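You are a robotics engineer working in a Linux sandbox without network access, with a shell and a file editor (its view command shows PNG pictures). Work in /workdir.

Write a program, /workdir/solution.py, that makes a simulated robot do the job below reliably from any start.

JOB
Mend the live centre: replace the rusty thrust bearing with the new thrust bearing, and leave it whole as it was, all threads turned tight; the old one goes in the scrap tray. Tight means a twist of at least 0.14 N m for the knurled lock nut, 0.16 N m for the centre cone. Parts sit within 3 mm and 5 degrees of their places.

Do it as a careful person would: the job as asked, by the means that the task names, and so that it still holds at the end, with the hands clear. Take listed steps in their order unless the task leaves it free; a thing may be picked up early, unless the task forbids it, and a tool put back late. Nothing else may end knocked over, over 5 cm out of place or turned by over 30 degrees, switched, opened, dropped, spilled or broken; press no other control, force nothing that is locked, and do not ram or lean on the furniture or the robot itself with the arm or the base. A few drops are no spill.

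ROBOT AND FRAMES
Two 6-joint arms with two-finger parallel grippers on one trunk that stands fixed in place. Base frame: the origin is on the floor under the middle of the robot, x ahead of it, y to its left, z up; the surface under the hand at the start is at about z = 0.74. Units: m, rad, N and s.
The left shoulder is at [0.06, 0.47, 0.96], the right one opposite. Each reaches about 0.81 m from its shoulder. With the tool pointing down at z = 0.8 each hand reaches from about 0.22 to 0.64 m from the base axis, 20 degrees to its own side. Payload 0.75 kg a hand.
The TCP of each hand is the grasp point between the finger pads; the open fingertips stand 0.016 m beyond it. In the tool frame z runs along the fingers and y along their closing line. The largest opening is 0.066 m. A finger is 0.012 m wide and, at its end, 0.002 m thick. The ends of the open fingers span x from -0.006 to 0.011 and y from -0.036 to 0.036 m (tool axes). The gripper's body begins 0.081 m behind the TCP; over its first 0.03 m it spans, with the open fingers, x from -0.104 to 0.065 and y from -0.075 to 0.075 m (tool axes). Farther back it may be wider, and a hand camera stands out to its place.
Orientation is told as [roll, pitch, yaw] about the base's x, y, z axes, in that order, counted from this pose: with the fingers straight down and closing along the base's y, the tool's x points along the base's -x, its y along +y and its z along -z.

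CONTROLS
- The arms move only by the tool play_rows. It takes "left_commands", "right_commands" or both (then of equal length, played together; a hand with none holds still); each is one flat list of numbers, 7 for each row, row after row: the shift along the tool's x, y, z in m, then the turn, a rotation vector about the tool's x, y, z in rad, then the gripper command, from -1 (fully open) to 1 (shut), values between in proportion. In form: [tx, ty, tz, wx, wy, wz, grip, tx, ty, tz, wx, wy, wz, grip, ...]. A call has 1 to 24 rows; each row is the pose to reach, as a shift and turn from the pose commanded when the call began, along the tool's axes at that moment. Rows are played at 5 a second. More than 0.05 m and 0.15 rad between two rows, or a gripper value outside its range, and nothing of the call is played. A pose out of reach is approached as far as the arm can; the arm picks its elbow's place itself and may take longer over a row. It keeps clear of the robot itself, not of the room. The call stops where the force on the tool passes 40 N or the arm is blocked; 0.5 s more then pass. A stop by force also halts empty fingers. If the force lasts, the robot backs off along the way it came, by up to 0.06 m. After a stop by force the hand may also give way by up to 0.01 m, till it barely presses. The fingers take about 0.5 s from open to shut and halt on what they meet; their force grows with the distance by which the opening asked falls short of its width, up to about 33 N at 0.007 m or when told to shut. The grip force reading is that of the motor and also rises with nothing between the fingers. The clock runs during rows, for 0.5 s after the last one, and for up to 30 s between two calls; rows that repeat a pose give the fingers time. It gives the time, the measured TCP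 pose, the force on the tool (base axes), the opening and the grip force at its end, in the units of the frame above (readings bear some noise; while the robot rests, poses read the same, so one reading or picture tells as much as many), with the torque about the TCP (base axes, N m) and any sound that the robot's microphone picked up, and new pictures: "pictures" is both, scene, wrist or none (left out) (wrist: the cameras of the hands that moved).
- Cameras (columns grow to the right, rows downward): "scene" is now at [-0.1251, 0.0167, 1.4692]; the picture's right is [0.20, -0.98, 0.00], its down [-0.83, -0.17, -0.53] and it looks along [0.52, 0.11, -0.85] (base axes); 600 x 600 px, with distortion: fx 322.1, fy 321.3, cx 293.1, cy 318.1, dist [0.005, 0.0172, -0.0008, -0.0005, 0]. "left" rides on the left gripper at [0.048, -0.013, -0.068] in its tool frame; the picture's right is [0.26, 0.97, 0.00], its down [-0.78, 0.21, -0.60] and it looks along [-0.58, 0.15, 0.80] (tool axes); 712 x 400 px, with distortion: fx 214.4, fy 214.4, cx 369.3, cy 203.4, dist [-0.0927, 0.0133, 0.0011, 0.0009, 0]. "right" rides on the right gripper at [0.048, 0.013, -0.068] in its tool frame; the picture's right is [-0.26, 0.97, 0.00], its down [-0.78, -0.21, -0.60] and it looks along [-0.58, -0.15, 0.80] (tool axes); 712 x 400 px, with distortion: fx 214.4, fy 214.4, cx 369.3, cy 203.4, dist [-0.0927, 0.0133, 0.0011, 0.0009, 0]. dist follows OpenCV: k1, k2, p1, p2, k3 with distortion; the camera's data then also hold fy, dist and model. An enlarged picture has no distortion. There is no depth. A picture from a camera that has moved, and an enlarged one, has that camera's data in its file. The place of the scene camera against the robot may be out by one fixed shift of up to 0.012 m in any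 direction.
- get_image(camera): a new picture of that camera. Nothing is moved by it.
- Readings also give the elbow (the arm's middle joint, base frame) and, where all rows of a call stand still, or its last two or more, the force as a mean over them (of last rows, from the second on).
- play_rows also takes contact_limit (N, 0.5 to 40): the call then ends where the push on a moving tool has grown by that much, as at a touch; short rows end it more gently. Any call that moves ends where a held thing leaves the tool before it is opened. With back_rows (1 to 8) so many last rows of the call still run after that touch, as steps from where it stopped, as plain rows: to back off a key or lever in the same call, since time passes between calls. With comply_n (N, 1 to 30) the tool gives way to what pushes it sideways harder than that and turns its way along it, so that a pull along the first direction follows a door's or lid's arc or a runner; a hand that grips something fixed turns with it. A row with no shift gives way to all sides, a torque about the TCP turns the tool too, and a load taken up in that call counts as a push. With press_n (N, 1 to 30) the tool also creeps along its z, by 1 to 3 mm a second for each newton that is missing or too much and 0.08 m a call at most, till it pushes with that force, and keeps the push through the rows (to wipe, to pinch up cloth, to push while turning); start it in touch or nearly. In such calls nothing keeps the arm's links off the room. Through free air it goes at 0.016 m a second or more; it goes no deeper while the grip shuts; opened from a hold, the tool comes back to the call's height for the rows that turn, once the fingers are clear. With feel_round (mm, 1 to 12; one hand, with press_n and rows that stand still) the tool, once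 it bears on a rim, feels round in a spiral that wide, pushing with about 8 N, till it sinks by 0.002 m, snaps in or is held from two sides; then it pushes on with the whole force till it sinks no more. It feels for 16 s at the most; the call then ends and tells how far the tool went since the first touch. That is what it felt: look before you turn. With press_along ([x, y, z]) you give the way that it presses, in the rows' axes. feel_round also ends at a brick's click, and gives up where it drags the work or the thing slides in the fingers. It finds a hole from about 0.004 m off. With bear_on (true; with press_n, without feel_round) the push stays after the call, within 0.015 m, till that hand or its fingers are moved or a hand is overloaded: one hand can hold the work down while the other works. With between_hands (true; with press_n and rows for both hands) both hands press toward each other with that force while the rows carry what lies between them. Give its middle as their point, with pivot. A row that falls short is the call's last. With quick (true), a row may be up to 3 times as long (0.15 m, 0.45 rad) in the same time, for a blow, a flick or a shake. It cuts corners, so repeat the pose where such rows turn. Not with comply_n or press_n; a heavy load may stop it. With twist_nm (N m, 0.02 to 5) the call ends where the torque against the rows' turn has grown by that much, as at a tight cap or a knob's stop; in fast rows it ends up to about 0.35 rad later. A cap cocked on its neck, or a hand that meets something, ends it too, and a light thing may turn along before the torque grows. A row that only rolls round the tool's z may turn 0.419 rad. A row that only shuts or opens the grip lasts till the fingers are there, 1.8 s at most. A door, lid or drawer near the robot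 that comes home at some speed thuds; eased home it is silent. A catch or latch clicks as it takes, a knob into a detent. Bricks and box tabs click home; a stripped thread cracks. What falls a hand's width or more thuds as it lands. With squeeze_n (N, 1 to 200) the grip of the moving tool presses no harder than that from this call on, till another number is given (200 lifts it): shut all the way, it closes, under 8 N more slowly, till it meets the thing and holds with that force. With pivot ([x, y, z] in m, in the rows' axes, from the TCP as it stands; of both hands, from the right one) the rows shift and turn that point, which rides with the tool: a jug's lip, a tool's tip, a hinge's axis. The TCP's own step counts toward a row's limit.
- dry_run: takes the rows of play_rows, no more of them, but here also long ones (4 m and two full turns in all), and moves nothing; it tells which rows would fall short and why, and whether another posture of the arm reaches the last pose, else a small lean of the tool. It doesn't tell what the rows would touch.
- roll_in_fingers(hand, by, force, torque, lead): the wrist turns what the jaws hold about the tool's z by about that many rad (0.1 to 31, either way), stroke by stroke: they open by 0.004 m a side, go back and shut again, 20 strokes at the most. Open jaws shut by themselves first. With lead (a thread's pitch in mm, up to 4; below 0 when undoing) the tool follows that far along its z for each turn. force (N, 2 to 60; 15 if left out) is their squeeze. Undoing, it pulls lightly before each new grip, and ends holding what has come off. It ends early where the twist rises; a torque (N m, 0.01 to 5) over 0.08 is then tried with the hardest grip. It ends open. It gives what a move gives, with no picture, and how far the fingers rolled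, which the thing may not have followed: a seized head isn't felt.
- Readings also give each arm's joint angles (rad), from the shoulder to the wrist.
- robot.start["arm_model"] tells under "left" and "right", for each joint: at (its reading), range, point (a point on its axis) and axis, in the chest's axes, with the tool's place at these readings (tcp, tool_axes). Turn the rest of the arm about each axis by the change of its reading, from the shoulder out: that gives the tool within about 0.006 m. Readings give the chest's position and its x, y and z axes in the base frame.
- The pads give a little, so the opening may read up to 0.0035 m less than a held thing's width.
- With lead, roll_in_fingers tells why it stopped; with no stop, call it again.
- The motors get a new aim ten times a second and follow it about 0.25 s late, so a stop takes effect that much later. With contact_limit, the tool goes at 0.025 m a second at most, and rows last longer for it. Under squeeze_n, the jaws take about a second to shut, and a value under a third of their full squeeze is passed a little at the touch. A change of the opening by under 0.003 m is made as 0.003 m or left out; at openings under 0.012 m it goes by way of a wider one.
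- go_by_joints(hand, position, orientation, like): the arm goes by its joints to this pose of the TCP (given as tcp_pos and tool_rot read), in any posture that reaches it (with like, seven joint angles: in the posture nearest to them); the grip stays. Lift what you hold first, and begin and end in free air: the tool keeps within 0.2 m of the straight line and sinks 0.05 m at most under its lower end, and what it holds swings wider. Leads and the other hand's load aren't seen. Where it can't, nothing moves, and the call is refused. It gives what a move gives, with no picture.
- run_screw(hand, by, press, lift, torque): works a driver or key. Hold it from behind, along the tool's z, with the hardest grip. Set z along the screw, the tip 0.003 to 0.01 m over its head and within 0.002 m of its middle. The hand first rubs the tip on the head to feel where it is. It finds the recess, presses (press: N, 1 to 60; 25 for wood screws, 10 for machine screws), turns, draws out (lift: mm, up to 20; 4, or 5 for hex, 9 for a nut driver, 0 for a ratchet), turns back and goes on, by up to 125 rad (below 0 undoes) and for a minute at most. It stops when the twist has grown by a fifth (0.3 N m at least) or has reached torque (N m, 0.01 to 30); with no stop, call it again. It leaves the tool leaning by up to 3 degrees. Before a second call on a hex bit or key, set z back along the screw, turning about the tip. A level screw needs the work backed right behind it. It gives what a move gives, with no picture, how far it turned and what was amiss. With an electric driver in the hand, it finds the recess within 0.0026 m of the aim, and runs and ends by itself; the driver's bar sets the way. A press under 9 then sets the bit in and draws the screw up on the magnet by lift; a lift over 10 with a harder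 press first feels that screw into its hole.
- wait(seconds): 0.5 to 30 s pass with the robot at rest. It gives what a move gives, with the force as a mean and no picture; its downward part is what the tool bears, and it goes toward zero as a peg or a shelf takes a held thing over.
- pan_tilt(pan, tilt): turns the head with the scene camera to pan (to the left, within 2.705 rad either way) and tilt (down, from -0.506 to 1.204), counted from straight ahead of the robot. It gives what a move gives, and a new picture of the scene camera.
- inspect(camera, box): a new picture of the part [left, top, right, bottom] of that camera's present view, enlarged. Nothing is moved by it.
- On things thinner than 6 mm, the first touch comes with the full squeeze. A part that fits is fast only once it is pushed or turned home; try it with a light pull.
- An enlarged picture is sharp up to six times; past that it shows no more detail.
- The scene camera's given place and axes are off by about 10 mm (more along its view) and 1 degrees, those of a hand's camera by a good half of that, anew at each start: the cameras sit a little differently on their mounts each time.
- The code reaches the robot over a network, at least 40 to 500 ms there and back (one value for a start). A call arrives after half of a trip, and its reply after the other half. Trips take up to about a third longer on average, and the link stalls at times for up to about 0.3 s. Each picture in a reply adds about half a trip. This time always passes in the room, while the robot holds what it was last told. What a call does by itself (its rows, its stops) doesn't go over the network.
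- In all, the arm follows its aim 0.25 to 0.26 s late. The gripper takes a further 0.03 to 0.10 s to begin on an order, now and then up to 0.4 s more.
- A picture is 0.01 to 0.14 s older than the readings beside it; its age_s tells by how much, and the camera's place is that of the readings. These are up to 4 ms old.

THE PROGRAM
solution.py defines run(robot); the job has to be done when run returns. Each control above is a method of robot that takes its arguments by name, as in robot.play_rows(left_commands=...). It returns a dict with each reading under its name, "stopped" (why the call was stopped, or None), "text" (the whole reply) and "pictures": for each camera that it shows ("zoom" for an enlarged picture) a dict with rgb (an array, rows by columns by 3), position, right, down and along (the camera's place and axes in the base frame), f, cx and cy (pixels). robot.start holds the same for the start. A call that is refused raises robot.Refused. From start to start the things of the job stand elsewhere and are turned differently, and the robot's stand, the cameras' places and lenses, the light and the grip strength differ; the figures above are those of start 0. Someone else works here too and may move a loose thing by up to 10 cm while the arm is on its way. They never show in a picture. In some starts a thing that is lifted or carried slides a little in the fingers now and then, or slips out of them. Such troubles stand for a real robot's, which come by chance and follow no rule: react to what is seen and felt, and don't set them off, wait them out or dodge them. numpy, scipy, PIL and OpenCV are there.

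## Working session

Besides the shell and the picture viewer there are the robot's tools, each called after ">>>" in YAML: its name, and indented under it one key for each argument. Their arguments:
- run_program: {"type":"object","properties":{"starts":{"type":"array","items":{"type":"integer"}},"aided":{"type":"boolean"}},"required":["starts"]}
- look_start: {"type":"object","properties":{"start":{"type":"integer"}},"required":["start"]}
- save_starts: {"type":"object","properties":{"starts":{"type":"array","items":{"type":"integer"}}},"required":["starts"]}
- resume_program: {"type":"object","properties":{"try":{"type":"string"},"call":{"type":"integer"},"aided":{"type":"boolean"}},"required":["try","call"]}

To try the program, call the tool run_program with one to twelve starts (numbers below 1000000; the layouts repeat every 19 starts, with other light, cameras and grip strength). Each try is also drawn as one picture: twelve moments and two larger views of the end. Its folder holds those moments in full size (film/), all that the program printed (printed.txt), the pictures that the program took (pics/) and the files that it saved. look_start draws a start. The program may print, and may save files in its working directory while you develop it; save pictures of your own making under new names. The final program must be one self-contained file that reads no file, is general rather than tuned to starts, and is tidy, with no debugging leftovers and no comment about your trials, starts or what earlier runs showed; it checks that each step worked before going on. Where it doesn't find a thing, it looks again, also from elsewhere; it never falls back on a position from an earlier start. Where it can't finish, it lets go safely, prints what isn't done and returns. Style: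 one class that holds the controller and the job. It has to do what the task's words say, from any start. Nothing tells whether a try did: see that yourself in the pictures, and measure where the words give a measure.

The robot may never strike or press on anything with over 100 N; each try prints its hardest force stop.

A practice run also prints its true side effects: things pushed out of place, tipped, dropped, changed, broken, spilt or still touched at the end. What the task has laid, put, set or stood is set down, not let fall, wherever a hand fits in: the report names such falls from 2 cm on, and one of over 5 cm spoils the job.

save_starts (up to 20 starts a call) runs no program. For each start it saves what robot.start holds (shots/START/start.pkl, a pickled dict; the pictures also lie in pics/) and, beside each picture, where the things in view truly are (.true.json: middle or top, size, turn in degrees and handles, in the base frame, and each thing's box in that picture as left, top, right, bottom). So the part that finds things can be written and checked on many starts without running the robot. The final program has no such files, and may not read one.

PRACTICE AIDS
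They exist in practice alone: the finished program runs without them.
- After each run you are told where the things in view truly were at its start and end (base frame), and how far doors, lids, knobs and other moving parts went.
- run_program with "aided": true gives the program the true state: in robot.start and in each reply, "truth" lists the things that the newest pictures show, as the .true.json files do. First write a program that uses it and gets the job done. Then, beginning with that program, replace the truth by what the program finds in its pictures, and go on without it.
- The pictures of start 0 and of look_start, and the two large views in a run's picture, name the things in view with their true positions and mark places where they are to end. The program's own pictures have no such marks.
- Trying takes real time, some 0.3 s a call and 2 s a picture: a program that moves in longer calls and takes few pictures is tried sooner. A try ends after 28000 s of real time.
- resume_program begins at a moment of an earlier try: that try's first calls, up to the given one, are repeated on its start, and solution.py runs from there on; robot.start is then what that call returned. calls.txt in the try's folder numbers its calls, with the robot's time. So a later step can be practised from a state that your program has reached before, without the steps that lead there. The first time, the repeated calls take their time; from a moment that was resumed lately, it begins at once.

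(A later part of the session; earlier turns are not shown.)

```bash
cd /workdir && sed -n 860,1240p solution.py
```

```text
        if fit.cost > 25 * len(views):
            return False
        self.mount_error[hand], self.joint_error[hand], self.plate, plays = unpack(fit.x)
        self.play[hand] = plays[-1]
        return True

    def calibrate(self, hand):
        """Calibrate a hand's camera and the arm's joints from viewpoints near the plate."""
        distance = apart(self.plate[:3, 3], SHOULDERS[hand])
        outward = self.yaw_at(hand, self.plate[:3, 3])
        views, mounted = [], False
        for attempt in range(3):
            stand = frame(SHOULDERS[hand] * [1, 1, 0], turn(UP * outward))
            stand = stand @ frame([min(distance - 0.035, 0.5) - 0.02 * attempt, 0, 0])
            for x, y, z, twist, lean in VIEWPOINTS:
                yaw = outward + twist * (1 if distance < 0.6 else 0.45)
                self.travel(hand, upright(apply(stand, [x, y, z]), yaw, lean))
                mounted = mounted or self.calibrate_mount(hand)
                views.append(self.look_at_plate(hand, 0.06))
            views = [view for view in views if len(view.screws) >= 3]
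            if mounted and len(views) >= 3 and self.calibrate_joints(hand, views):
                self.calibrated.add(hand)
                return
        raise RuntimeError(f'the {hand} arm could not be calibrated')

    def calibrate_scene(self):
        """Bring the scene camera into line with the left arm, by the plate's screws."""
        view = self.look_at_plate('scene', 0.045)
        if len(view.screws) >= 3:
            spread = np.repeat([0.01, 0.015], 3)

            def misfit(x):
                return np.r_[self.screw_misfit(view, self.plate, nudge(view.reading, x * spread)), x]

            self.scene_error = least_squares(misfit, np.zeros(6)).x * spread

    def locate(self, hand):
        """Take up the joints' present play from a view of the plate."""
        view = self.look_at_plate(hand, 0.012)
        if len(view.screws):
            spread = np.r_[PLAY_SPREAD[0], 0.004, 0.004, 1.5 * PLAY_SPREAD[3:]]

            def misfit(x):
                tool = nudge(view.reading, view.jacobian @ (self.joint_error[hand] + x * spread))
                return np.r_[self.screw_misfit(view, self.plate, tool @ self.mount(hand)), x]

            fit = least_squares(misfit, self.play[hand] / spread, loss='soft_l1', f_scale=2)
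            self.play[hand] = fit.x * spread

    # ------------------------------------------------------------------ motion

    def play_rows(self, hand, steps, **options):
        """Play twists along the tool's axes; tells whether a touch or twist that was asked for ended them.

        A part that is lost on a way to or from the spindle may have fallen onto it, and is looked for there first.
        """
        commands = [float(value) for step in steps for value in (*step, self.grip[hand])]
        origin = self.reading[hand][:3, 3]
        stopped = self.call('play_rows', **{hand + '_commands': commands}, **options)['stopped'] or ''
        self.command[hand] = self.command[hand] @ frame(steps[-1][:3], turn(steps[-1][3:]))
        if stopped or np.abs(self.command[hand] - self.reading[hand]).max() > 0.12:
            self.command[hand], self.side[hand] = self.reading[hand], np.zeros(6)
        if self.holds(hand) and ('left the tool' in stopped or self.shut_past_part(hand)):
            part = self.held.part
            self.lose(part)
            if apart([origin, self.held_place()], self.plate[:3, 3]).min() < 0.05:
                self.places[part] = self.on_axis(part.seat + part.thread)
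            self.held = None
            raise RuntimeError(f'the {part.name} slipped out of the fingers')
        if stopped and 'asked' not in stopped:
            raise RuntimeError(stopped)
        return bool(stopped)

    def play_twists(self, hand, twists, **options):
        """Play twists along the base's axes."""
        axes = self.command[hand][:3, :3]
        return self.play_rows(hand, [np.r_[twist[:3] @ axes, twist[3:] @ axes] for twist in twists], **options)

    def take_slack(self, hand, twist):
        """The extra command that takes each joint across its band of friction ahead of this twist."""
        jacobian = self.jacobian(hand)
        joints = np.linalg.solve(jacobian.T @ jacobian + 1e-5 * np.eye(6), jacobian.T @ twist)
        change = (np.sign(joints) - self.side[hand]) * np.minimum(np.abs(joints) / 0.003, 1)
        self.side[hand] = self.side[hand] + change
        return jacobian @ (SLACK * change)

    def shift(self, hand, twist, step=0.025, **options):
        """Move smoothly by a twist; tells whether a touch ended the move."""
        count = int(np.ceil(max(np.linalg.norm(twist[:3]) / step, np.linalg.norm(twist[3:]) / 0.08, 1))) + 1
        calls = -(-count // 23)
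        share = np.linspace(0, 1, -(-count // calls) + 1)
        share = share * share * (3 - 2 * share)
        for _ in range(calls):
            slack = self.take_slack(hand, twist)
            if options and np.linalg.norm(slack[:3]) > 0.002:
                self.play_twists(hand, [0.8 * slack])
                slack *= 0.2
            if self.play_twists(hand, slack + np.outer(share, twist / calls), **options):
                return True
            self.take_slack(hand, twist)
        return False

    def offset(self, hand, goal):
        tool = self.tool(hand)
        return np.r_[goal[:3, 3] - tool[:3, 3], turn_vector(goal[:3, :3] @ tool[:3, :3].T)]

    def move(self, hand, goal, **options):
        return self.shift(hand, self.offset(hand, self.within_reach(hand, goal)), **options)

    def hop(self, hand, twist):
        """Correct the pose by way of a small rise, so that each joint's friction always ends on the same side."""
        if np.linalg.norm(twist[:3]) > 0.025 or np.linalg.norm(twist[3:]) > 0.12:
            self.shift(hand, twist)
            return
        if np.linalg.norm(twist[:3]) < 0.0015:
            twist = 0.7 * twist
        rise = self.jacobian(hand) @ HOP
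        top = twist + rise + self.take_slack(hand, twist + rise)
        end = top - rise + self.take_slack(hand, -rise)
        self.play_twists(hand, [0.5 * top, top, top] + [end + rise * share ** 2 for share in np.linspace(1, 0, 8)])

    def spin(self, hand, angle, rise=0.0, pace=0.4, **options):
        """Turn the tool about its own axis; positive is clockwise seen from above."""
        shares = np.linspace(0, 1, int(abs(angle) / pace) + 2)[1:]
        return self.play_rows(hand, np.outer(shares, [0, 0, -rise, 0, 0, angle]), **options)

    def set_opening(self, hand, width, squeeze=200):
        """Move the fingers, with each joint's command in the middle of its band of friction, so that the arm stays."""
        relief = self.jacobian(hand) @ (-SLACK * self.side[hand])
        self.side[hand] = np.zeros(6)
        if relief.any():
            self.play_twists(hand, [relief])
        self.grip[hand] = float(np.clip(1 - 2 * width / FULL_OPENING, -1, 1))
        self.play_rows(hand, np.zeros((2, 6)), squeeze_n=squeeze)

    @staticmethod
    def yaw_at(hand, place, twist=0.0):
        """The tool's yaw over a place with the wrist turned by twist from its middle."""
        return bearing(SHOULDERS[hand], place) + twist

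    def within_reach(self, hand, goal):
        """The pose, leant outward about the fingertips or the held part as far as the arm's length asks."""
        pivot = apply(goal, self.held.pose[:3, 3] if self.holds(hand) else FINGERTIP * UP)
        lean = turn(turn(UP * self.yaw_at(hand, pivot)) @ [0, -0.01, 0])
        for _ in range(40):
            if stretch(hand, goal) < REACH:
                break
            goal = frame(pivot - lean @ pivot, lean) @ goal
        return goal

    def travel_height(self):
        """The height of the TCP at which the hand, and what it holds, clears all on the bench."""
        tops = [place[2] + part.height for part, place in self.places.items()]
        if CONE not in self.places and not self.held:
            tops.append(CONE.seat + CONE.thread + CONE.height)
        below = np.linalg.norm(self.held.pose[:3, 3]) + 0.016 * abs(self.held.lean) if self.held else FINGERTIP
        return max(SPINDLE_TOP, *tops) + 0.016 + below

    def rise(self, hand):
        for _ in range(3):
            missing = self.travel_height() - self.tool(hand)[2, 3]
            if missing > 0.005:
                self.move(hand, raised(self.tool(hand), missing), step=0.015)

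    def travel(self, hand, goal):
        """Go up, across and down to a pose."""
        self.rise(hand)
        over = raised(goal, max(self.travel_height() - goal[2, 3], 0))
        twist = wrist_joints(hand, over)[2]
        if abs(twist - self.wrist_angle(hand)) > 1.2:
            self.spin(hand, self.wrist_angle(hand) - twist)
        self.move(hand, raised(over, 0.025 * apart(over[:3, 3], self.tool(hand)[:3, 3])))
        if over[2, 3] > goal[2, 3]:
            twist = self.offset(hand, self.within_reach(hand, over))
            if np.linalg.norm(twist[:2]) > 0.008:
                self.shift(hand, twist)
            self.move(hand, goal, step=0.015)

    def park(self, hand):
        if np.linalg.norm(self.tool(hand)[:3, 3] - PARKED[hand]) > 0.04:
            self.travel(hand, upright(PARKED[hand], self.yaw_at(hand, PARKED[hand])))

    def make_ready(self, hand):
        """Take the other arm out of the way, and calibrate this one when it is first used."""
        self.park('right' if hand == 'left' else 'left')
        if self.plate is not None and hand not in self.calibrated:
            self.calibrate(hand)

    def align(self, goal, tolerance=0.0006):
        """Bring the left tool to a pose near the spindle, judged by the plate's screws."""
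        goal = self.within_reach('left', goal)
        for attempt in range(10):
            self.locate('left')
            twist = self.offset('left', goal)
            error = max(np.linalg.norm(twist[:2]), abs(twist[2]) - 0.0005, np.linalg.norm(twist[3:5]) / 25)
            if error < tolerance + 0.00017 * attempt:
                return
            self.hop('left', twist)
        raise RuntimeError('the hand could not be brought into line with the spindle')

    # ------------------------------------------------------------------ planning

    def tilt(self, part):
        return self.tilts.get(part, NO_TILT)

    def bodies(self, without=None):
        """Points on the spindle, on the leaflet and on each part but one."""
        base = TABLE + BLOCK_SIZE[2]
        bodies = [self.on_axis(base) + cylinder(radius, top - base)
                  for radius, top in ((0.021, NEW.seat), (SPINDLE_RADIUS, SPINDLE_TOP))]
        bodies += [apply(lying(part, place, self.tilt(part)), cylinder(part.radius, part.height))
                   for part, place in self.places.items() if part is not without]
        if self.leaflet is not None:
            shares = grid(np.linspace(0, 1, 36), np.linspace(0, 1, 26))
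            bodies.append(apply(self.leaflet, LEAFLET[0] + shares @ (LEAFLET[[1, 3]] - LEAFLET[0])))
        return bodies

    def obstacles(self, without):
        """Points on all that stands on the bench, but for one part, and on the edge of the robot's own deck."""
        points = self.bodies(without) + [apply(self.plate, box_walls(size)) for size in (PLATE_SIZE, BLOCK_SIZE)]
        points += [apply(pose, box_walls(tray.size)) for tray, pose in self.trays.items()]
        points.append(DECK_EDGE + grid([0, -0.03], np.arange(-0.4, 0.75, 0.01), [0, -0.02, -0.04]))
        return np.concatenate(points)

    def plan(self, hand, part, spots, leans, margin=0.018, tilt=NO_TILT):
        """The best way for a hand to be at a part on one of the spots (pairs of cost and place), or None.

        A tilted part is gripped near its level diameter, with a lean that lets the hand set it upright. One that can
        only be laid on its side is laid with its top toward the shoulder, where the next grip can lean the most.
        """
        obstacles = self.obstacles(part)
        skews = {yaw: abs(turn(tilt)[:, 2] @ turn(UP * yaw)[:, 1]) for yaw in np.arange(48) * np.pi / 24}
        usual = self.held.lean if self.holds(hand) else 0
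        options = [(cost + abs(lean - usual), place, lean) for cost, place in spots for lean in leans]
        best = None
        for base, place, lean in sorted(options, key=lambda option: option[0]):
            if best and base > best.cost:
                break
            near = obstacles[apart(obstacles, place) < 0.22]
            for yaw in (yaw for yaw in skews if skews[yaw] < 0.65 - 5 * part.height * np.sin(np.linalg.norm(tilt))):
                if self.holds(hand):
                    tool, outward = self.carry_pose(place, yaw, lean), turn(UP * self.yaw_at(hand, place))[:, 0]
                    cost = base + (abs(lean - usual) > 1) * (1 + (tool @ self.held.pose)[:3, 2] @ outward)
                else:
                    tool = grasp_pose(part, place, yaw, lean, tilt=tilt)
                    cost = base + 3.5 * max(abs(righting_lean(part, tilt, yaw, lean)) - 1.0, 0)
                roll, bend, twist = wrist_joints(hand, tool)
                cost += 0.05 * abs(twist) + 0.2 * abs(roll) + 4 * skews[yaw]
                cost += 0.6 * sum(apart(way.place, place) < 0.02 and np.cos(way.yaw - yaw) > 0.8 for way in self.misses)
                easy = abs(roll) < 1.5 and 0.35 < bend < 2.05 and abs(twist) < 2.62
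                if easy and 0.23 < stretch(hand, tool) < REACH and not (best and best.cost < cost):
                    gap = clearance(tool, 2 * part.radius + margin, near)
                    cost += 30 * max(0.022 - gap, 0)
                    if gap > 0.002 and not (best and best.cost < cost):
                        best = SimpleNamespace(hand=hand, part=part, place=place, tilt=tilt, yaw=yaw, lean=lean,
                                               margin=margin, cost=cost, gap=gap)
        return best

    def plan_pick(self, hand, part, leans):
        """The way to take a part up: by the hand and with one of the leans if there is room, or else in any way."""
        place, tilt = self.resting(self.where(part)), self.tilt(part)
        way = None if tilt.any() else self.plan(hand, part, [(0, place)], leans)
        if way and way.gap > 0.005:
            return way
        for margin, rise in ((0.018, 0), (0.01, 0), (0.01, 0.003)):
            spots = [(0, place + UP * rise)]
            ways = [way for arm in SHOULDERS if (way := self.plan(arm, part, spots, LEANS, margin, tilt))]
            if ways:
                return min(ways, key=lambda way: way.cost + 0.15 * (way.hand != hand))
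        self.misses.append(SimpleNamespace(place=place, yaw=np.nan))
        self.lose(part)
        raise RuntimeError(f'there is no way to reach the {part.name}')

    def free_spots(self, part, places, room):
        """Those of the places that have room round them."""
        obstacles = self.obstacles(part)
        return [place for place in places if apart(obstacles, place).min() > part.radius + room]

    def tray_spots(self, tray, part):
        if tray not in self.trays:
            return []
        ticks = [np.linspace(-half, half, tray.rows) for half in np.array(tray.size[:2]) / 2 - tray.inset]
        return self.free_spots(part, apply(self.trays[tray], grid(*ticks, [TRAY_FLOOR - TABLE])), 0.014)

    def plan_standing(self, spots):
        """The way to set the held part down: upright, else so that it rocks upright, else on its side or its head."""
        part, lean = self.held.part, self.held.lean
        tilts = np.abs(LEANS - lean)
        for leans in ([lean], LEANS[tilts < 0.6 * np.arctan(2 * part.radius / part.height)],
                      LEANS[np.abs(tilts - np.pi / 2) < 0.11], LEANS[tilts > np.pi - 0.11]):
            if way := self.plan(self.held.hand, part, spots, leans):
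                return way
        return None

    def plan_resting(self):
        """Where to put the held part by: on the parts tray, the tall cone at the back, or else on the bare table."""
        part = self.held.part
        slope = -1 if part is CONE else 0.5
        spots = [(slope * place[:2].sum(), place) for place in self.tray_spots(PARTS_TRAY, part)]
        return self.plan_standing(spots + [(1.2, place) for place in self.free_spots(part, self.bare_spots, 0.03)])

    def plan_handover(self, taker):
        """Where to put the held part for a hand to take it up again upright."""
        part = self.held.part
        obstacles = self.obstacles(part)
        places = self.free_spots(part, self.bare_spots, 0.02) + self.tray_spots(PARTS_TRAY, part)
        return self.plan_standing([(8 * max(apart(place, SHOULDERS[taker]) - 0.53, 0)
                                    + 8 * max(0.08 - apart(obstacles, place).min(), 0), place) for place in places])

    def plan_scrapping(self, part, hands):
        """Where, and with which of the hands, to lay a part in the scrap tray."""
        middle, leans = self.trays[SCRAP_TRAY][:3, 3], LEANS[np.abs(LEANS) < 0.55]
        spots = [(8 * apart(place, middle), place) for place in self.tray_spots(SCRAP_TRAY, part)]
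        ways = [way for hand in hands if (way := self.plan(hand, part, spots, leans, margin=0.01))]
        return min(ways, key=lambda way: way.cost + 0.5 * (way.hand == 'right'), default=None)

    # ------------------------------------------------------------------ handling parts

    def holds(self, hand):
        return self.held is not None and self.held.hand == hand

    def shut_past_part(self, hand):
        """Whether the fingers have lost the held part, and shut on nothing or on the bare spindle."""
        return self.opening(hand) < max(self.held.part.radius, 2 * SPINDLE_RADIUS + 0.003)

    def held_place(self):
        return apply(self.tool(self.held.hand), self.held.pose[:3, 3])

    def carry_pose(self, place, yaw, lean=None):
        """The tool's pose that holds the part at a place: upright, or else as it is with the tool at the given lean."""
        heading = turn(UP * yaw)
        tilt = NO_TILT if lean is None else heading @ [0, self.held.lean - lean, 0]
        return lying(self.held.part, place, tilt) @ frame(axes=heading) @ inverse(self.held.pose)

    def heading(self, hand):
        """The tool's yaw."""
        return bearing((0, 0), self.tool(hand)[:3, 1]) - np.pi / 2

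    def grasp(self, hand, part, lean, squeeze=200):
        """Shut the fingers; tells whether they then hold something as wide as the part."""
        self.set_opening(hand, 0, squeeze)
        if not -0.004 < self.opening(hand) - 2 * part.radius < 0.0015:
            self.set_opening(hand, 2 * part.radius + 0.018)
            return False
        tilt = self.tilts.pop(part, NO_TILT)
        middle = apply(inverse(self.tool(hand)), self.places.pop(part) + UP * middle_height(part, tilt)) * [1, 0, 1]
        righting = righting_lean(part, tilt, self.heading(hand), lean)
        pose = frame(middle, upright(UP, 0, righting)[:3, :3].T) @ frame(-UP * part.height / 2)
        self.held = SimpleNamespace(hand=hand, part=part, lean=righting, pose=pose)
        self.misses = []
        self.upset.discard(part)
        return True

    def release(self, margin=0.018):
        hand, part = self.held.hand, self.held.part
        self.places[part], self.held = place_and_tilt(part, self.tool(hand) @ self.held.pose)[0], None
        self.set_opening(hand, 2 * part.radius + margin)

    def measure_hold(self):
        """Look how the part now sits in the fingers; gives how far it has moved there."""
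        hand, part, before = self.held.hand, self.held.part, self.held.pose
        size = [2 * part.radius + 0.016] * 2 + [body_height(part) + 0.008]
        view = self.look(hand, apply(self.tool(hand) @ before, box_corners(size) - UP * 0.004))
        view.pose = self.mount(hand)
        stem = self.stem(self.held_place())
        pose, score = fit_part(view, part, before, [0.006, 0.0005, 0.008, 0, 0, 0], stem)
        tipped, better = fit_part(view, part, pose, [0.003, 0, 0.003, 0, 0.25, 0], stem)
        if better > score + 0.04:
            pose, score = tipped, better
        if score > FAIR_FIT:
            self.held.pose = pose
        return np.linalg.norm(self.held.pose[:2, 3] - before[:2, 3])

    def pick(self, way):
        """Take a part up from the bench, steering by the hand's camera, unless a close look calls for another way."""
        hand, part = way.hand, way.part
        self.places[part], yaw = self.resting(way.place), way.yaw
        rise = way.place[2] - self.places[part][2]
        above = 0.035 if way.tilt.any() else max(0.035, part.height - part.hold + 0.03)

        def pose_over(height):
```

```bash
cd /workdir && sed -n 1240,1580p solution.py
```

```text
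        def pose_over(height):
            return grasp_pose(part, self.places[part] + UP * (rise + height), yaw, way.lean, tilt=self.tilt(part))

        self.make_ready(hand)
        self.set_opening(hand, 2 * part.radius + way.margin)
        self.travel(hand, pose_over(above))
        if not self.see(hand, part, self.places[part], [0.02, 0.02, 0.006]):
            self.misses.append(way)
            self.lose(part)
            raise RuntimeError(f'the {part.name} is not where it was')
        planned, seen = turn(way.tilt)[:, 2], turn(self.tilt(part))[:, 2]
        likeness = planned @ seen if part.thread else abs(planned @ seen)
        if apart(self.places[part], way.place) > 0.012 or likeness < 0.95:
            return
        if abs(seen[2]) < 0.8:
            yaw += wrapped(bearing((0, 0), seen) - bearing((0, 0), planned), np.pi)
        self.upset.discard(part)
        self.hop(hand, self.offset(hand, self.within_reach(hand, pose_over(above))))
        self.move(hand, pose_over(0.004), step=0.008)
        for attempt in range(6):
            self.see(hand, part, self.places[part], [0.006, 0.006, 0.004])
            twist = self.offset(hand, pose_over(0))
            if np.abs(twist[:3]).max() < 0.001 + 0.0003 * attempt:
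                break
            self.hop(hand, twist)
        if not self.grasp(hand, part, way.lean):
            self.misses.append(way)
            self.lose(part)
            raise RuntimeError(f'the fingers missed the {part.name}')
        self.move(hand, raised(self.tool(hand), 0.02 + 0.002 * part.weight), step=0.006)
        self.measure_hold()

    def check_tray(self, hand, tray, place):
        """Make sure, by its colour, that the tray is still there all round the place."""
        view = self.look(hand, apply(self.trays[tray], box_corners(tray.size)), margin=20)
        pixels = np.argwhere(ndimage.binary_opening(self.tint(view, tray.tint) > 1, iterations=2))[:, ::-1]
        if len(pixels) >= 100:
            hull, rim = cv2.convexHull(pixels.astype(np.float32)), project(view, place + circle(0.022))
            if all(cv2.pointPolygonTest(hull, tuple(point), False) >= 0 for point in rim):
                return
        raise RuntimeError(f'the {tray.name} is not where it was')

    def put_down(self, way):
        """Lower the held part till it touches, let it go and see that it lies there."""
        if not way:
            raise RuntimeError('there is no free place within reach')
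        hand, part = way.hand, way.part
        goal = self.carry_pose(way.place, way.yaw, way.lean)
        self.travel(hand, raised(goal, 0.045))
        for tray, pose in self.trays.items():
            if within(pose, tray.size, way.place):
                self.check_tray(hand, tray, way.place)
        self.hop(hand, self.offset(hand, self.within_reach(hand, raised(goal, 0.035))))
        for push in (4, 5, 6, 7, 8):
            self.move(hand, raised(goal, -0.014), step=0.004, contact_limit=push)
            height = -self.offset(hand, goal)[2]
            if height < 0.001 * (push + 1):
                break
        else:
            raise RuntimeError(f'the {part.name} met something on its way down')
        if abs(way.lean - self.held.lean) > 0.15:
            self.upset.add(part)
        self.release(0.01)
        self.move(hand, raised(self.tool(hand), 0.025), step=0.008)
        if not self.see(hand, part, self.resting(self.places[part]), [0.02, 0.02, 0.004]):
            self.lose(part)
        elif not self.tilt(part).any():
            self.upset.discard(part)

    def take(self, hand, part, leans=SMALL_LEANS):
        """Get a part into a hand with one of the leans; what lies tilted or far off is first set upright in reach."""
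        for _ in range(7):
            if self.held:
                self.put_down(self.plan_handover(hand))
            self.pick(self.plan_pick(hand, part, leans))
            if self.holds(hand) and np.isclose(leans, self.held.lean).any():
                return
        raise RuntimeError(f'the {part.name} could not be brought within reach')

    # ------------------------------------------------------------------ work at the spindle

    def spindle_leans(self, part):
        """The leans with which the left arm is long enough to hold a part over the spindle."""
        over = self.on_axis(SPINDLE_TOP + 0.006)
        poses = {lean: grasp_pose(part, over, self.yaw_at('left', over), lean) for lean in SMALL_LEANS}
        return [lean for lean in poses if stretch('left', poses[lean]) < REACH - 0.01] or [0.3]

    def spindle_pose(self, part, twist, lean):
        """The left tool's pose for gripping a part on the spindle; a threaded one is gripped on the tool's axis."""
        place = self.on_axis(self.places[part][2])
        return grasp_pose(part, place, self.yaw_at('left', place, twist), lean, 0.0005 if part.thread else 0.003)

    def reach_down(self, part, twist, lean=0):
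        """Lower the open fingers round a part on the spindle."""
        self.make_ready('left')
        goal = self.spindle_pose(part, twist, lean)
        over = raised(goal, self.travel_height() - goal[2, 3])
        self.travel('left', over)
        self.set_opening('left', 2 * part.radius + 0.02)
        self.align(over, 0.002)
        self.move('left', raised(goal, 0.002), step=0.01)

    def grasp_on_spindle(self, part, twist, lean=0, squeeze=200):
        for extra in (0, 0.0015, 0.003):
            self.align(raised(self.spindle_pose(part, twist, lean), extra), 0.001)
            if self.grasp('left', part, lean, squeeze):
                return
        raise RuntimeError(f'the fingers missed the {part.name} on the spindle')

    def comes_away(self):
        """Pull lightly on the held part; tells whether it followed."""
        start = self.tool('left')[2, 3]
        pull = np.r_[(0.013 + 0.0008 * self.held.part.weight) * UP, 0, 0, 0]
        self.shift('left', pull, step=0.006)
        if self.tool('left')[2, 3] > start + 0.011 or -self.state['left_force'][2] < 11 + 0.5 * self.held.part.weight:
            return True
        self.play_twists('left', [-pull])
        return False

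    def unscrew(self, part):
        """Turn a part off its thread, stroke by stroke; it ends in the fingers."""
        height = self.places[part][2]
        gain = PITCH * WRIST_TURN / np.pi
        stopped, limit = height > part.seat + part.thread - gain, LOOSENING_TWIST
        self.reach_down(part, -WRIST_TURN)
        for _ in range(int(part.thread / gain) + 7):
            self.grasp_on_spindle(part, -WRIST_TURN)
            if stopped and self.comes_away():
                return
            start = self.wrist_angle('left')
            stopped = self.spin('left', start - WRIST_TURN, rise=gain, pace=0.35, twist_nm=limit)
            height += PITCH * (self.wrist_angle('left') - start) / (2 * np.pi)
            limit = LOOSENING_TWIST if stopped else LOOSENING_TWIST / 2
            if height > part.seat + part.thread - 0.0005 and self.comes_away():
                return
            self.release()
            self.places[part] = self.on_axis(min(height, part.seat + part.thread))
            self.spin('left', self.wrist_angle('left') + WRIST_TURN)
        raise RuntimeError(f'the {part.name} does not come loose')

    def lift_off(self, part):
        """Take the topmost part off the spindle; it ends in the left hand."""
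        lean = self.spindle_leans(part)[0]
        if part.thread:
            self.unscrew(part)
        if part is CONE and lean:
            self.push_down()
            self.release()
        if not self.held:
            self.reach_down(part, 0, lean)
            self.grasp_on_spindle(part, 0, lean)
        for height in (NUT.seat + 0.004, SPINDLE_TOP + 0.014, SPINDLE_TOP + 0.014):
            missing = height - self.held_place()[2]
            if missing > 0.005:
                self.move('left', raised(self.tool('left'), missing), step=0.008, contact_limit=18 + part.weight)
        if self.held_place()[2] < SPINDLE_TOP:
            raise RuntimeError(f'the {part.name} sticks on the spindle')
        self.measure_hold()

    def push_down(self):
        """Lower the held part along the spindle; tells whether it reached its seat or the start of its thread."""
        part = self.held.part
        rest, yaw = part.seat + part.thread, self.heading('left')
        for push in (5, 6, 8, 10, 12):
            self.move('left', self.carry_pose(self.on_axis(rest - 0.006), yaw), step=0.004, contact_limit=push)
            self.locate('left')
            self.measure_hold()
            height = self.held_place()[2]
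            if not rest + 0.002 < height < SPINDLE_TOP - 0.003:
                break
        return height <= rest + 0.002

    def slip_on(self, part):
        """Bring the held part over the spindle, lower it and let it go."""
        yaw = self.yaw_at('left', self.plate[:3, 3])
        self.travel('left', self.carry_pose(self.on_axis(SPINDLE_TOP + 0.014), yaw))
        for _ in range(4):
            self.measure_hold()
            self.align(self.carry_pose(self.on_axis(SPINDLE_TOP + 0.006), yaw))
            if self.measure_hold() < 0.001:
                if self.push_down():
                    self.release()
                    self.places[part] = self.on_axis(part.seat + part.thread)
                    return
                self.rise('left')
        raise RuntimeError(f'the {part.name} does not go onto the spindle')

    def twist_on_tool(self):
        """The torque against a clockwise turn of the left tool."""
        return -np.dot(self.state['left_ft_torque'], self.reading['left'][:3, 2])

    def tighten(self, idle):
        """Turn on in small steps with the hardest grip, till the twist is ample or the fingers begin to give way.

        Tells whether the twist, less the idle one of the wrist, rose well over what is asked.
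        """
        part, twists = self.held.part, [0, 0]

        def can_go_on():
            return self.opening('left') > 2 * part.radius - 0.003 and self.wrist_angle('left') > -WRIST_TURN - 0.2

        if can_go_on():
            self.set_opening('left', 0)
        while can_go_on() and len(twists) < 42:
            self.play_rows('left', [[0, 0, 0, 0, 0, 0.02]] * 2)
            twists.append(self.twist_on_tool() - idle)
            if np.mean(twists[-3:]) > 1.75 * part.tight:
                return True
        return np.convolve(twists, np.ones(6) / 6).max() > 1.4 * part.tight

    def screw_down(self, part):
        """Run a part down its thread, stroke by stroke, and tighten it."""
        gain = PITCH * WRIST_TURN / np.pi
        idle = [0.03]
        for _ in range(int(part.thread / gain) + 7):
            self.spin('left', self.wrist_angle('left') - WRIST_TURN)
            height = self.places[part][2]
            self.grasp_on_spindle(part, WRIST_TURN, squeeze=0.33 / part.radius)
            self.shift('left', np.r_[-0.002 * UP, 0, 0, 0])
            stopped = self.spin('left', self.wrist_angle('left') + WRIST_TURN - 0.1, -gain, pace=0.35, twist_nm=0.1)
            tight = False
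            if stopped:
                place = self.look_at_spindle(part)
                seated = (height if place is None else place[2]) < part.seat + SEAT_TOLERANCE
                tight = seated and self.tighten(np.median(idle))
            else:
                idle.append(self.twist_on_tool())
                height -= gain
            self.release()
            self.places[part] = self.on_axis(max(height, part.seat))
            if tight:
                return
        raise RuntimeError(f'the {part.name} does not come tight')

    # ------------------------------------------------------------------ the job

    def prepare(self):
        """Find the live centre and all round it."""
        self.lenses['scene'].update(self.call('pan_tilt', pan=0.2, tilt=0.92)['pictures']['scene'], rgb=None)
        if not any(self.find_plate(view) for view in self.lookouts()):
            raise RuntimeError('the live centre was not found')
        self.make_ready('left')
        self.places = {part: self.on_axis(part.seat) for part in (RUSTY, SPACER, BALL, NUT, CONE)}
        self.survey()
        self.where(NEW)
        self.first_view = next(self.lookouts())

    def take_off(self, part):
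        """Take a part off the spindle and put it by."""
        self.where(part)
        if self.on_spindle(part):
            self.lift_off(part)
            self.put_down(self.plan_resting())

    def scrap(self, part):
        """Take a part off the spindle and lay it in the scrap tray."""
        self.where(part)
        if self.on_spindle(part):
            self.lift_off(part)
        for _ in range(3):
            inside = not self.held and within(self.trays[SCRAP_TRAY], SCRAP_TRAY.size, self.where(part))
            if inside and (part not in self.upset or len(self.misses) > 1):
                return
            way = self.plan_scrapping(part, SHOULDERS)
            if way and not self.holds(way.hand):
                self.take(way.hand, part)
                way = self.plan_scrapping(part, [way.hand])
            self.put_down(way)
        raise RuntimeError(f'the {part.name} is not in the scrap tray')

    def fit(self, part):
        """Put a part on the spindle, screw it tight if it has a thread, and see that it is on its seat."""
        height = self.where(part)[2]
        if not self.on_spindle(part):
            self.take('left', part, self.spindle_leans(part))
            self.slip_on(part)
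        elif height > part.seat + part.thread + SEAT_TOLERANCE:
            self.reach_down(part, 0)
            self.grasp_on_spindle(part, 0)
            self.slip_on(part)
        elif part.thread:
            self.reach_down(part, WRIST_TURN)
        if part.thread:
            self.screw_down(part)
        if not self.search_spindle(part) or self.places[part][2] > part.seat + SEAT_TOLERANCE:
            raise RuntimeError(f'the {part.name} is not seen on its seat')
        self.places[part] = self.on_axis(part.seat)

    def let_go(self):
        """Leave what is held in a safe place: on the spindle if it is on it, or else on the bench."""
        if self.held and self.stem(self.held_place()) > 0.004:
            self.push_down()
            self.release()
        if self.held:
            self.survey()
            self.put_down(self.plan_resting())

    def recover(self, part):
        """After a failed step: free the hands, and look where the part and all else now are."""
        self.let_go()
        if self.on_spindle(part):
            self.search_spindle(part)
        self.survey()

    def persist(self, step, part):
        """Do a step; after trouble, look round and do it again."""
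        for attempt in range(7):
            try:
                if attempt:
                    self.recover(part)
                return step(part)
            except RuntimeError as trouble:
                print(f'Trouble: {trouble}.')
        raise RuntimeError('the step failed again and again')

    def mend(self):
        """The whole job: strip the spindle down to the rusty bearing, build it up again and take the hands away."""
        steps = [(self.take_off, part) for part in (CONE, NUT, BALL, SPACER)] + [(self.scrap, RUSTY)]
        steps += [(self.fit, part) for part in (NEW, SPACER, BALL, NUT, CONE)]
        try:
            self.prepare()
            while steps:
                self.persist(*steps[0])
                steps.pop(0)
        except RuntimeError as trouble:
            print(f'Stopped: {trouble}. Not done:', ', '.join(f'{step.__name__} {part.name}' for step, part in steps))
        try:
            self.let_go()
            for hand in SHOULDERS:
                self.park(hand)
        except RuntimeError as trouble:
            print(f'The hands could not be cleared: {trouble}.')


def run(robot):
    LiveCentreRepair(robot).mend()
```

>>> run_program:
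  starts: [135,136,137,138,139,140,141,142,143,144,145,146]
  aided: false

```text
start 135: the program ran to its end; ended at 1222 s after 643 calls; force stops 0; side effects: none; picture: runs/042_start135/film.png
truly, at the start (base frame, m): thrust bearing middle [0.536, 0.045, 0.747], turned -177.0 degrees; centre cone middle [0.43, 0.13, 0.865], turned -90.0 degrees; scrap tray top [0.445, -0.087, 0.744], turned -126.0 degrees; scrap tray middle [0.445, -0.087, 0.755], turned -126.0 degrees; green parts tray middle [0.43, 0.355, 0.746], turned -90.0 degrees
truly, at the end (base frame, m): centre cone middle [0.43, 0.13, 0.865], turned 8.0 degrees; rusty thrust bearing middle [0.444, -0.091, 0.751], turned 145.0 degrees; scrap tray top [0.445, -0.087, 0.744], turned -126.0 degrees; green parts tray middle [0.432, 0.355, 0.746], turned -90.0 degrees

start 136: the program ran to its end; ended at 1012 s after 633 calls; force stops 0; side effects: none; picture: runs/042_start136/film.png
truly, at the start (base frame, m): thrust bearing middle [0.546, 0.111, 0.747], turned 99.0 degrees; centre cone middle [0.48, 0.18, 0.865], turned -90.0 degrees; scrap tray top [0.451, -0.072, 0.744], turned 47.0 degrees; scrap tray middle [0.451, -0.072, 0.755], turned 47.0 degrees; green parts tray middle [0.48, 0.405, 0.746], turned -90.0 degrees
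truly, at the end (base frame, m): centre cone middle [0.48, 0.18, 0.865], turned 27.0 degrees; rusty thrust bearing middle [0.453, -0.069, 0.751], turned 148.0 degrees; scrap tray top [0.451, -0.072, 0.744], turned 47.0 degrees; green parts tray middle [0.481, 0.405, 0.746], turned -90.0 degrees

start 137: the program ran to its end; ended at 928 s after 607 calls; force stops 0; side effects: none; picture: runs/042_start137/film.png
truly, at the start (base frame, m): thrust bearing middle [0.393, -0.002, 0.747], turned 77.0 degrees; centre cone middle [0.48, 0.18, 0.865], turned -90.0 degrees; scrap tray top [0.505, 0.004, 0.744], turned 2.0 degrees; green parts tray middle [0.48, 0.405, 0.746], turned -90.0 degrees; scrap tray middle [0.505, 0.004, 0.755], turned 2.0 degrees
truly, at the end (base frame, m): thrust bearing middle [0.48, 0.18, 0.831], turned 50.0 degrees; centre cone middle [0.48, 0.18, 0.865], turned -66.0 degrees; rusty thrust bearing middle [0.505, 0.007, 0.751], turned -124.0 degrees; scrap tray top [0.505, 0.004, 0.744], turned 2.0 degrees; green parts tray middle [0.48, 0.405, 0.746], turned -90.0 degrees

start 138: the program ran to its end; ended at 1013 s after 625 calls; force stops 0; side effects: none; picture: runs/042_start138/film.png
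truly, at the start (base frame, m): thrust bearing middle [0.267, 0.001, 0.747], turned 56.0 degrees; centre cone middle [0.33, 0.18, 0.865], turned -90.0 degrees; scrap tray top [0.41, -0.09, 0.744], turned -90.0 degrees; leaflet middle [0.603, 0.24, 0.873], turned -97.0 degrees; green parts tray middle [0.33, 0.405, 0.746], turned -90.0 degrees; scrap tray middle [0.41, -0.09, 0.755], turned -90.0 degrees
truly, at the end (base frame, m): centre cone middle [0.33, 0.18, 0.865], turned 3.0 degrees; rusty thrust bearing middle [0.411, -0.094, 0.751], turned 145.0 degrees; scrap tray top [0.41, -0.09, 0.744], turned -90.0 degrees; green parts tray middle [0.33, 0.405, 0.746], turned -90.0 degrees

start 139: the program ran to its end; ended at 885 s after 577 calls; force stops 0; side effects: none; picture: runs/042_start139/film.png
truly, at the start (base frame, m): thrust bearing middle [0.375, 0.024, 0.747], turned -145.0 degrees; centre cone middle [0.48, 0.13, 0.865], turned -90.0 degrees; scrap tray top [0.54, -0.005, 0.744], turned -68.0 degrees; scrap tray middle [0.54, -0.005, 0.755], turned -68.0 degrees
truly, at the end (base frame, m): thrust bearing middle [0.48, 0.13, 0.831], turned -136.0 degrees; centre cone middle [0.48, 0.13, 0.865], turned 10.0 degrees; rusty thrust bearing middle [0.54, 0.001, 0.751], turned -94.0 degrees; scrap tray top [0.54, -0.005, 0.744], turned -68.0 degrees; green parts tray middle [0.481, 0.355, 0.746], turned -90.0 degrees

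start 140: the program ran to its end; ended at 964 s after 649 calls; force stops 0; side effects: none; picture: runs/042_start140/film.png
truly, at the start (base frame, m): thrust bearing middle [0.324, -0.084, 0.747], turned 8.0 degrees; centre cone middle [0.38, 0.13, 0.865], turned -90.0 degrees; scrap tray top [0.46, -0.14, 0.744], turned -90.0 degrees; scrap tray middle [0.46, -0.14, 0.755], turned -90.0 degrees; green parts tray middle [0.38, 0.355, 0.746], turned -90.0 degrees
truly, at the end (base frame, m): thrust bearing middle [0.38, 0.13, 0.831], turned 28.0 degrees; centre cone middle [0.38, 0.13, 0.865], turned -79.0 degrees; rusty thrust bearing middle [0.462, -0.137, 0.751], turned 171.0 degrees; scrap tray top [0.46, -0.14, 0.744], turned -90.0 degrees; green parts tray middle [0.381, 0.355, 0.746], turned -90.0 degrees
Trouble: the brass spacer slipped out of the fingers.

start 141: the program ran to its end; ended at 1244 s after 628 calls; force stops 0; side effects: none; picture: runs/042_start141/film.png
truly, at the start (base frame, m): thrust bearing middle [0.397, -0.098, 0.747], turned 93.0 degrees; centre cone middle [0.43, 0.13, 0.865], turned -90.0 degrees; scrap tray top [0.51, -0.14, 0.744], turned -90.0 degrees; green parts tray middle [0.43, 0.355, 0.746], turned -90.0 degrees; scrap tray middle [0.51, -0.14, 0.755], turned -90.0 degrees
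truly, at the end (base frame, m): thrust bearing middle [0.43, 0.13, 0.831], turned 153.0 degrees; centre cone middle [0.43, 0.13, 0.865], turned 5.0 degrees; rusty thrust bearing middle [0.511, -0.136, 0.751], turned -174.0 degrees; scrap tray top [0.51, -0.14, 0.744], turned -90.0 degrees; green parts tray middle [0.431, 0.355, 0.746], turned -90.0 degrees

start 142: the program ran to its end; ended at 1064 s after 607 calls; force stops 0; side effects: none; picture: runs/042_start142/film.png
truly, at the start (base frame, m): thrust bearing middle [0.322, -0.042, 0.747], turned 42.0 degrees; centre cone middle [0.33, 0.18, 0.865], turned -90.0 degrees; scrap tray top [0.41, -0.09, 0.744], turned -90.0 degrees; scrap tray middle [0.41, -0.09, 0.755], turned -90.0 degrees; leaflet middle [0.627, 0.101, 0.873], turned -76.0 degrees; green parts tray middle [0.33, 0.405, 0.746], turned -90.0 degrees
truly, at the end (base frame, m): thrust bearing middle [0.33, 0.18, 0.831], turned 175.0 degrees; centre cone middle [0.33, 0.18, 0.865], turned -80.0 degrees; rusty thrust bearing middle [0.413, -0.095, 0.751], turned 166.0 degrees; scrap tray top [0.41, -0.09, 0.744], turned -90.0 degrees; green parts tray middle [0.33, 0.405, 0.746], turned -90.0 degrees

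start 143: the program ran to its end; ended at 1508 s after 835 calls; force stops 0; side effects: none; picture: runs/042_start143/film.png
truly, at the start (base frame, m): thrust bearing middle [0.597, -0.028, 0.747], turned -42.0 degrees; centre cone middle [0.48, 0.08, 0.865], turned -90.0 degrees; scrap tray top [0.448, -0.077, 0.744], turned -58.0 degrees; scrap tray middle [0.448, -0.077, 0.755], turned -58.0 degrees
truly, at the end (base frame, m): thrust bearing middle [0.48, 0.08, 0.831], turned -1.0 degrees; centre cone middle [0.48, 0.08, 0.865], turned 162.0 degrees; rusty thrust bearing middle [0.442, -0.079, 0.751], turned -122.0 degrees; scrap tray top [0.448, -0.077, 0.744], turned -58.0 degrees; green parts tray middle [0.481, 0.305, 0.746], turned -90.0 degrees

start 144: the program ran to its end; ended at 945 s after 606 calls; force stops 0; side effects: none; picture: runs/042_start144/film.png
truly, at the start (base frame, m): thrust bearing middle [0.483, 0.02, 0.747], turned -93.0 degrees; centre cone middle [0.48, 0.18, 0.865], turned -90.0 degrees; scrap tray top [0.56, -0.09, 0.744], turned -90.0 degrees; scrap tray middle [0.56, -0.09, 0.755], turned -90.0 degrees
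truly, at the end (base frame, m): centre cone middle [0.48, 0.18, 0.865], turned -60.0 degrees; rusty thrust bearing middle [0.561, -0.089, 0.751], turned -170.0 degrees; scrap tray top [0.56, -0.09, 0.744], turned -90.0 degrees; green parts tray middle [0.48, 0.405, 0.746], turned -90.0 degrees
Trouble: the centre cone is not where it was.

start 145: the program ran to its end; ended at 980 s after 638 calls; force stops 0; side effects: none; picture: runs/042_start145/film.png
truly, at the start (base frame, m): thrust bearing middle [0.356, 0.005, 0.747], turned -160.0 degrees; centre cone middle [0.38, 0.18, 0.865], turned -90.0 degrees; scrap tray top [0.46, -0.09, 0.744], turned -90.0 degrees; scrap tray middle [0.46, -0.09, 0.755], turned -90.0 degrees; green parts tray middle [0.38, 0.405, 0.746], turned -90.0 degrees
truly, at the end (base frame, m): thrust bearing middle [0.38, 0.18, 0.831], turned -143.0 degrees; centre cone middle [0.38, 0.18, 0.865], turned 21.0 degrees; rusty thrust bearing middle [0.455, -0.099, 0.751], turned -176.0 degrees; scrap tray top [0.46, -0.09, 0.744], turned -90.0 degrees; green parts tray middle [0.381, 0.405, 0.746], turned -90.0 degrees

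start 146: the program ran to its end; ended at 1112 s after 656 calls; force stops 0; side effects: none; picture: runs/042_start146/film.png
truly, at the start (base frame, m): thrust bearing middle [0.337, 0.014, 0.747], turned 38.0 degrees; centre cone middle [0.33, 0.13, 0.865], turned -90.0 degrees; scrap tray top [0.41, -0.14, 0.744], turned -90.0 degrees; scrap tray middle [0.41, -0.14, 0.755], turned -90.0 degrees; green parts tray middle [0.33, 0.355, 0.746], turned -90.0 degrees; leaflet middle [0.598, 0.162, 0.873], turned -94.0 degrees
truly, at the end (base frame, m): thrust bearing middle [0.33, 0.13, 0.831], turned 47.0 degrees; centre cone middle [0.33, 0.13, 0.865], turned 18.0 degrees; rusty thrust bearing middle [0.409, -0.144, 0.751], turned -129.0 degrees; scrap tray top [0.41, -0.14, 0.744], turned -90.0 degrees; green parts tray middle [0.331, 0.355, 0.746], turned -90.0 degrees; scrap tray middle [0.41, -0.14, 0.755], turned -90.0 degrees
Trouble: the rusty thrust bearing slipped out of the fingers.
```

```bash
cd /workdir && cat dev/verify.py && python3 dev/verify.py 042; ls runs/042_start135; for s in runs/042_*; do echo $s; cat $s/printed.txt; done; tail -n 30 runs/042_start135/calls.txt
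```

```text
import sys,glob,json,os,numpy as np,cv2
run=sys.argv[1]
AX={}
tiles=[];ends=[]
for d in sorted(glob.glob(f'/workdir/runs/{run}_start*'),key=lambda d:int(d.split('start')[-1])):
    s=d.split('start')[-1]
    J=[(f,json.load(open(f))) for f in sorted(glob.glob(d+'/pics/*zoom*.json'),key=lambda f:int(os.path.basename(f).split('_')[0]))]
    P=np.array([j['position'] for f,j in J])
    last=P[-1]
    far=[i for i in range(len(J)) if np.linalg.norm((P[i]-last)[:2])>0.135 and P[i][2]<1.2]
    i=far[-1]
    while np.linalg.norm((P[i]-last)[:2])>0.10 or P[i][2]>1.2: i-=1
    def tile(f,size=(320,240)):
        im=cv2.imread(f); k=min(size[0]/im.shape[1],size[1]/im.shape[0]); im=cv2.resize(im,None,fx=k,fy=k,interpolation=cv2.INTER_AREA)
        o=np.zeros((size[1],size[0],3),np.uint8); o[:im.shape[0],:im.shape[1]]=im[:size[1],:size[0]]
        cv2.putText(o,s,(4,16),0,0.55,(0,255,255),2); return o
    tiles.append(tile(J[i][0][:-5]+'.png'))
    im=cv2.imread(sorted(glob.glob(d+'/film/*.png'))[-1])[100:320,120:480]; cv2.imwrite('/tmp/_e.png',cv2.resize(im,None,fx=2,fy=2)); ends.append(tile('/tmp/_e.png',(400,245)))
def sheet(T,n):
    T=T+[T[0]*0]*(-len(T)%n); return np.vstack([np.hstack(T[i:i+n]) for i in range(0,len(T),n)])
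cv2.imwrite(f'/tmp/{run}_stack.png',sheet(tiles,4)); cv2.imwrite(f'/tmp/{run}_ends.png',sheet(ends,3))
calls.txt
film
film.png
pics
printed.txt
solution.py
runs/042_start135
runs/042_start136
runs/042_start137
runs/042_start138
runs/042_start139
runs/042_start140
Trouble: the brass spacer slipped out of the fingers.
runs/042_start141
runs/042_start142
runs/042_start143
runs/042_start144
Trouble: the centre cone is not where it was.
runs/042_start145
runs/042_start146
Trouble: the rusty thrust bearing slipped out of the fingers.
614 1177.4 s play_rows
615 1178.7 s play_rows
616 1180.0 s play_rows
617 1181.4 s play_rows
618 1182.7 s play_rows
619 1184.0 s play_rows
620 1185.3 s play_rows
621 1186.7 s play_rows
622 1188.0 s play_rows
623 1189.3 s play_rows
624 1190.6 s play_rows
625 1192.0 s play_rows
626 1193.3 s play_rows
627 1194.6 s play_rows
628 1196.0 s play_rows
629 1197.3 s play_rows
630 1198.6 s play_rows
631 1199.9 s play_rows
632 1201.3 s play_rows
633 1202.6 s play_rows
634 1203.9 s play_rows
635 1205.3 s play_rows
636 1206.8 s play_rows
637 1208.3 s play_rows
638 1211.3 s play_rows
639 1213.8 s play_rows
640 1215.4 s play_rows
641 1215.8 s inspect
642 1216.6 s inspect
643 1221.6 s play_rows
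```

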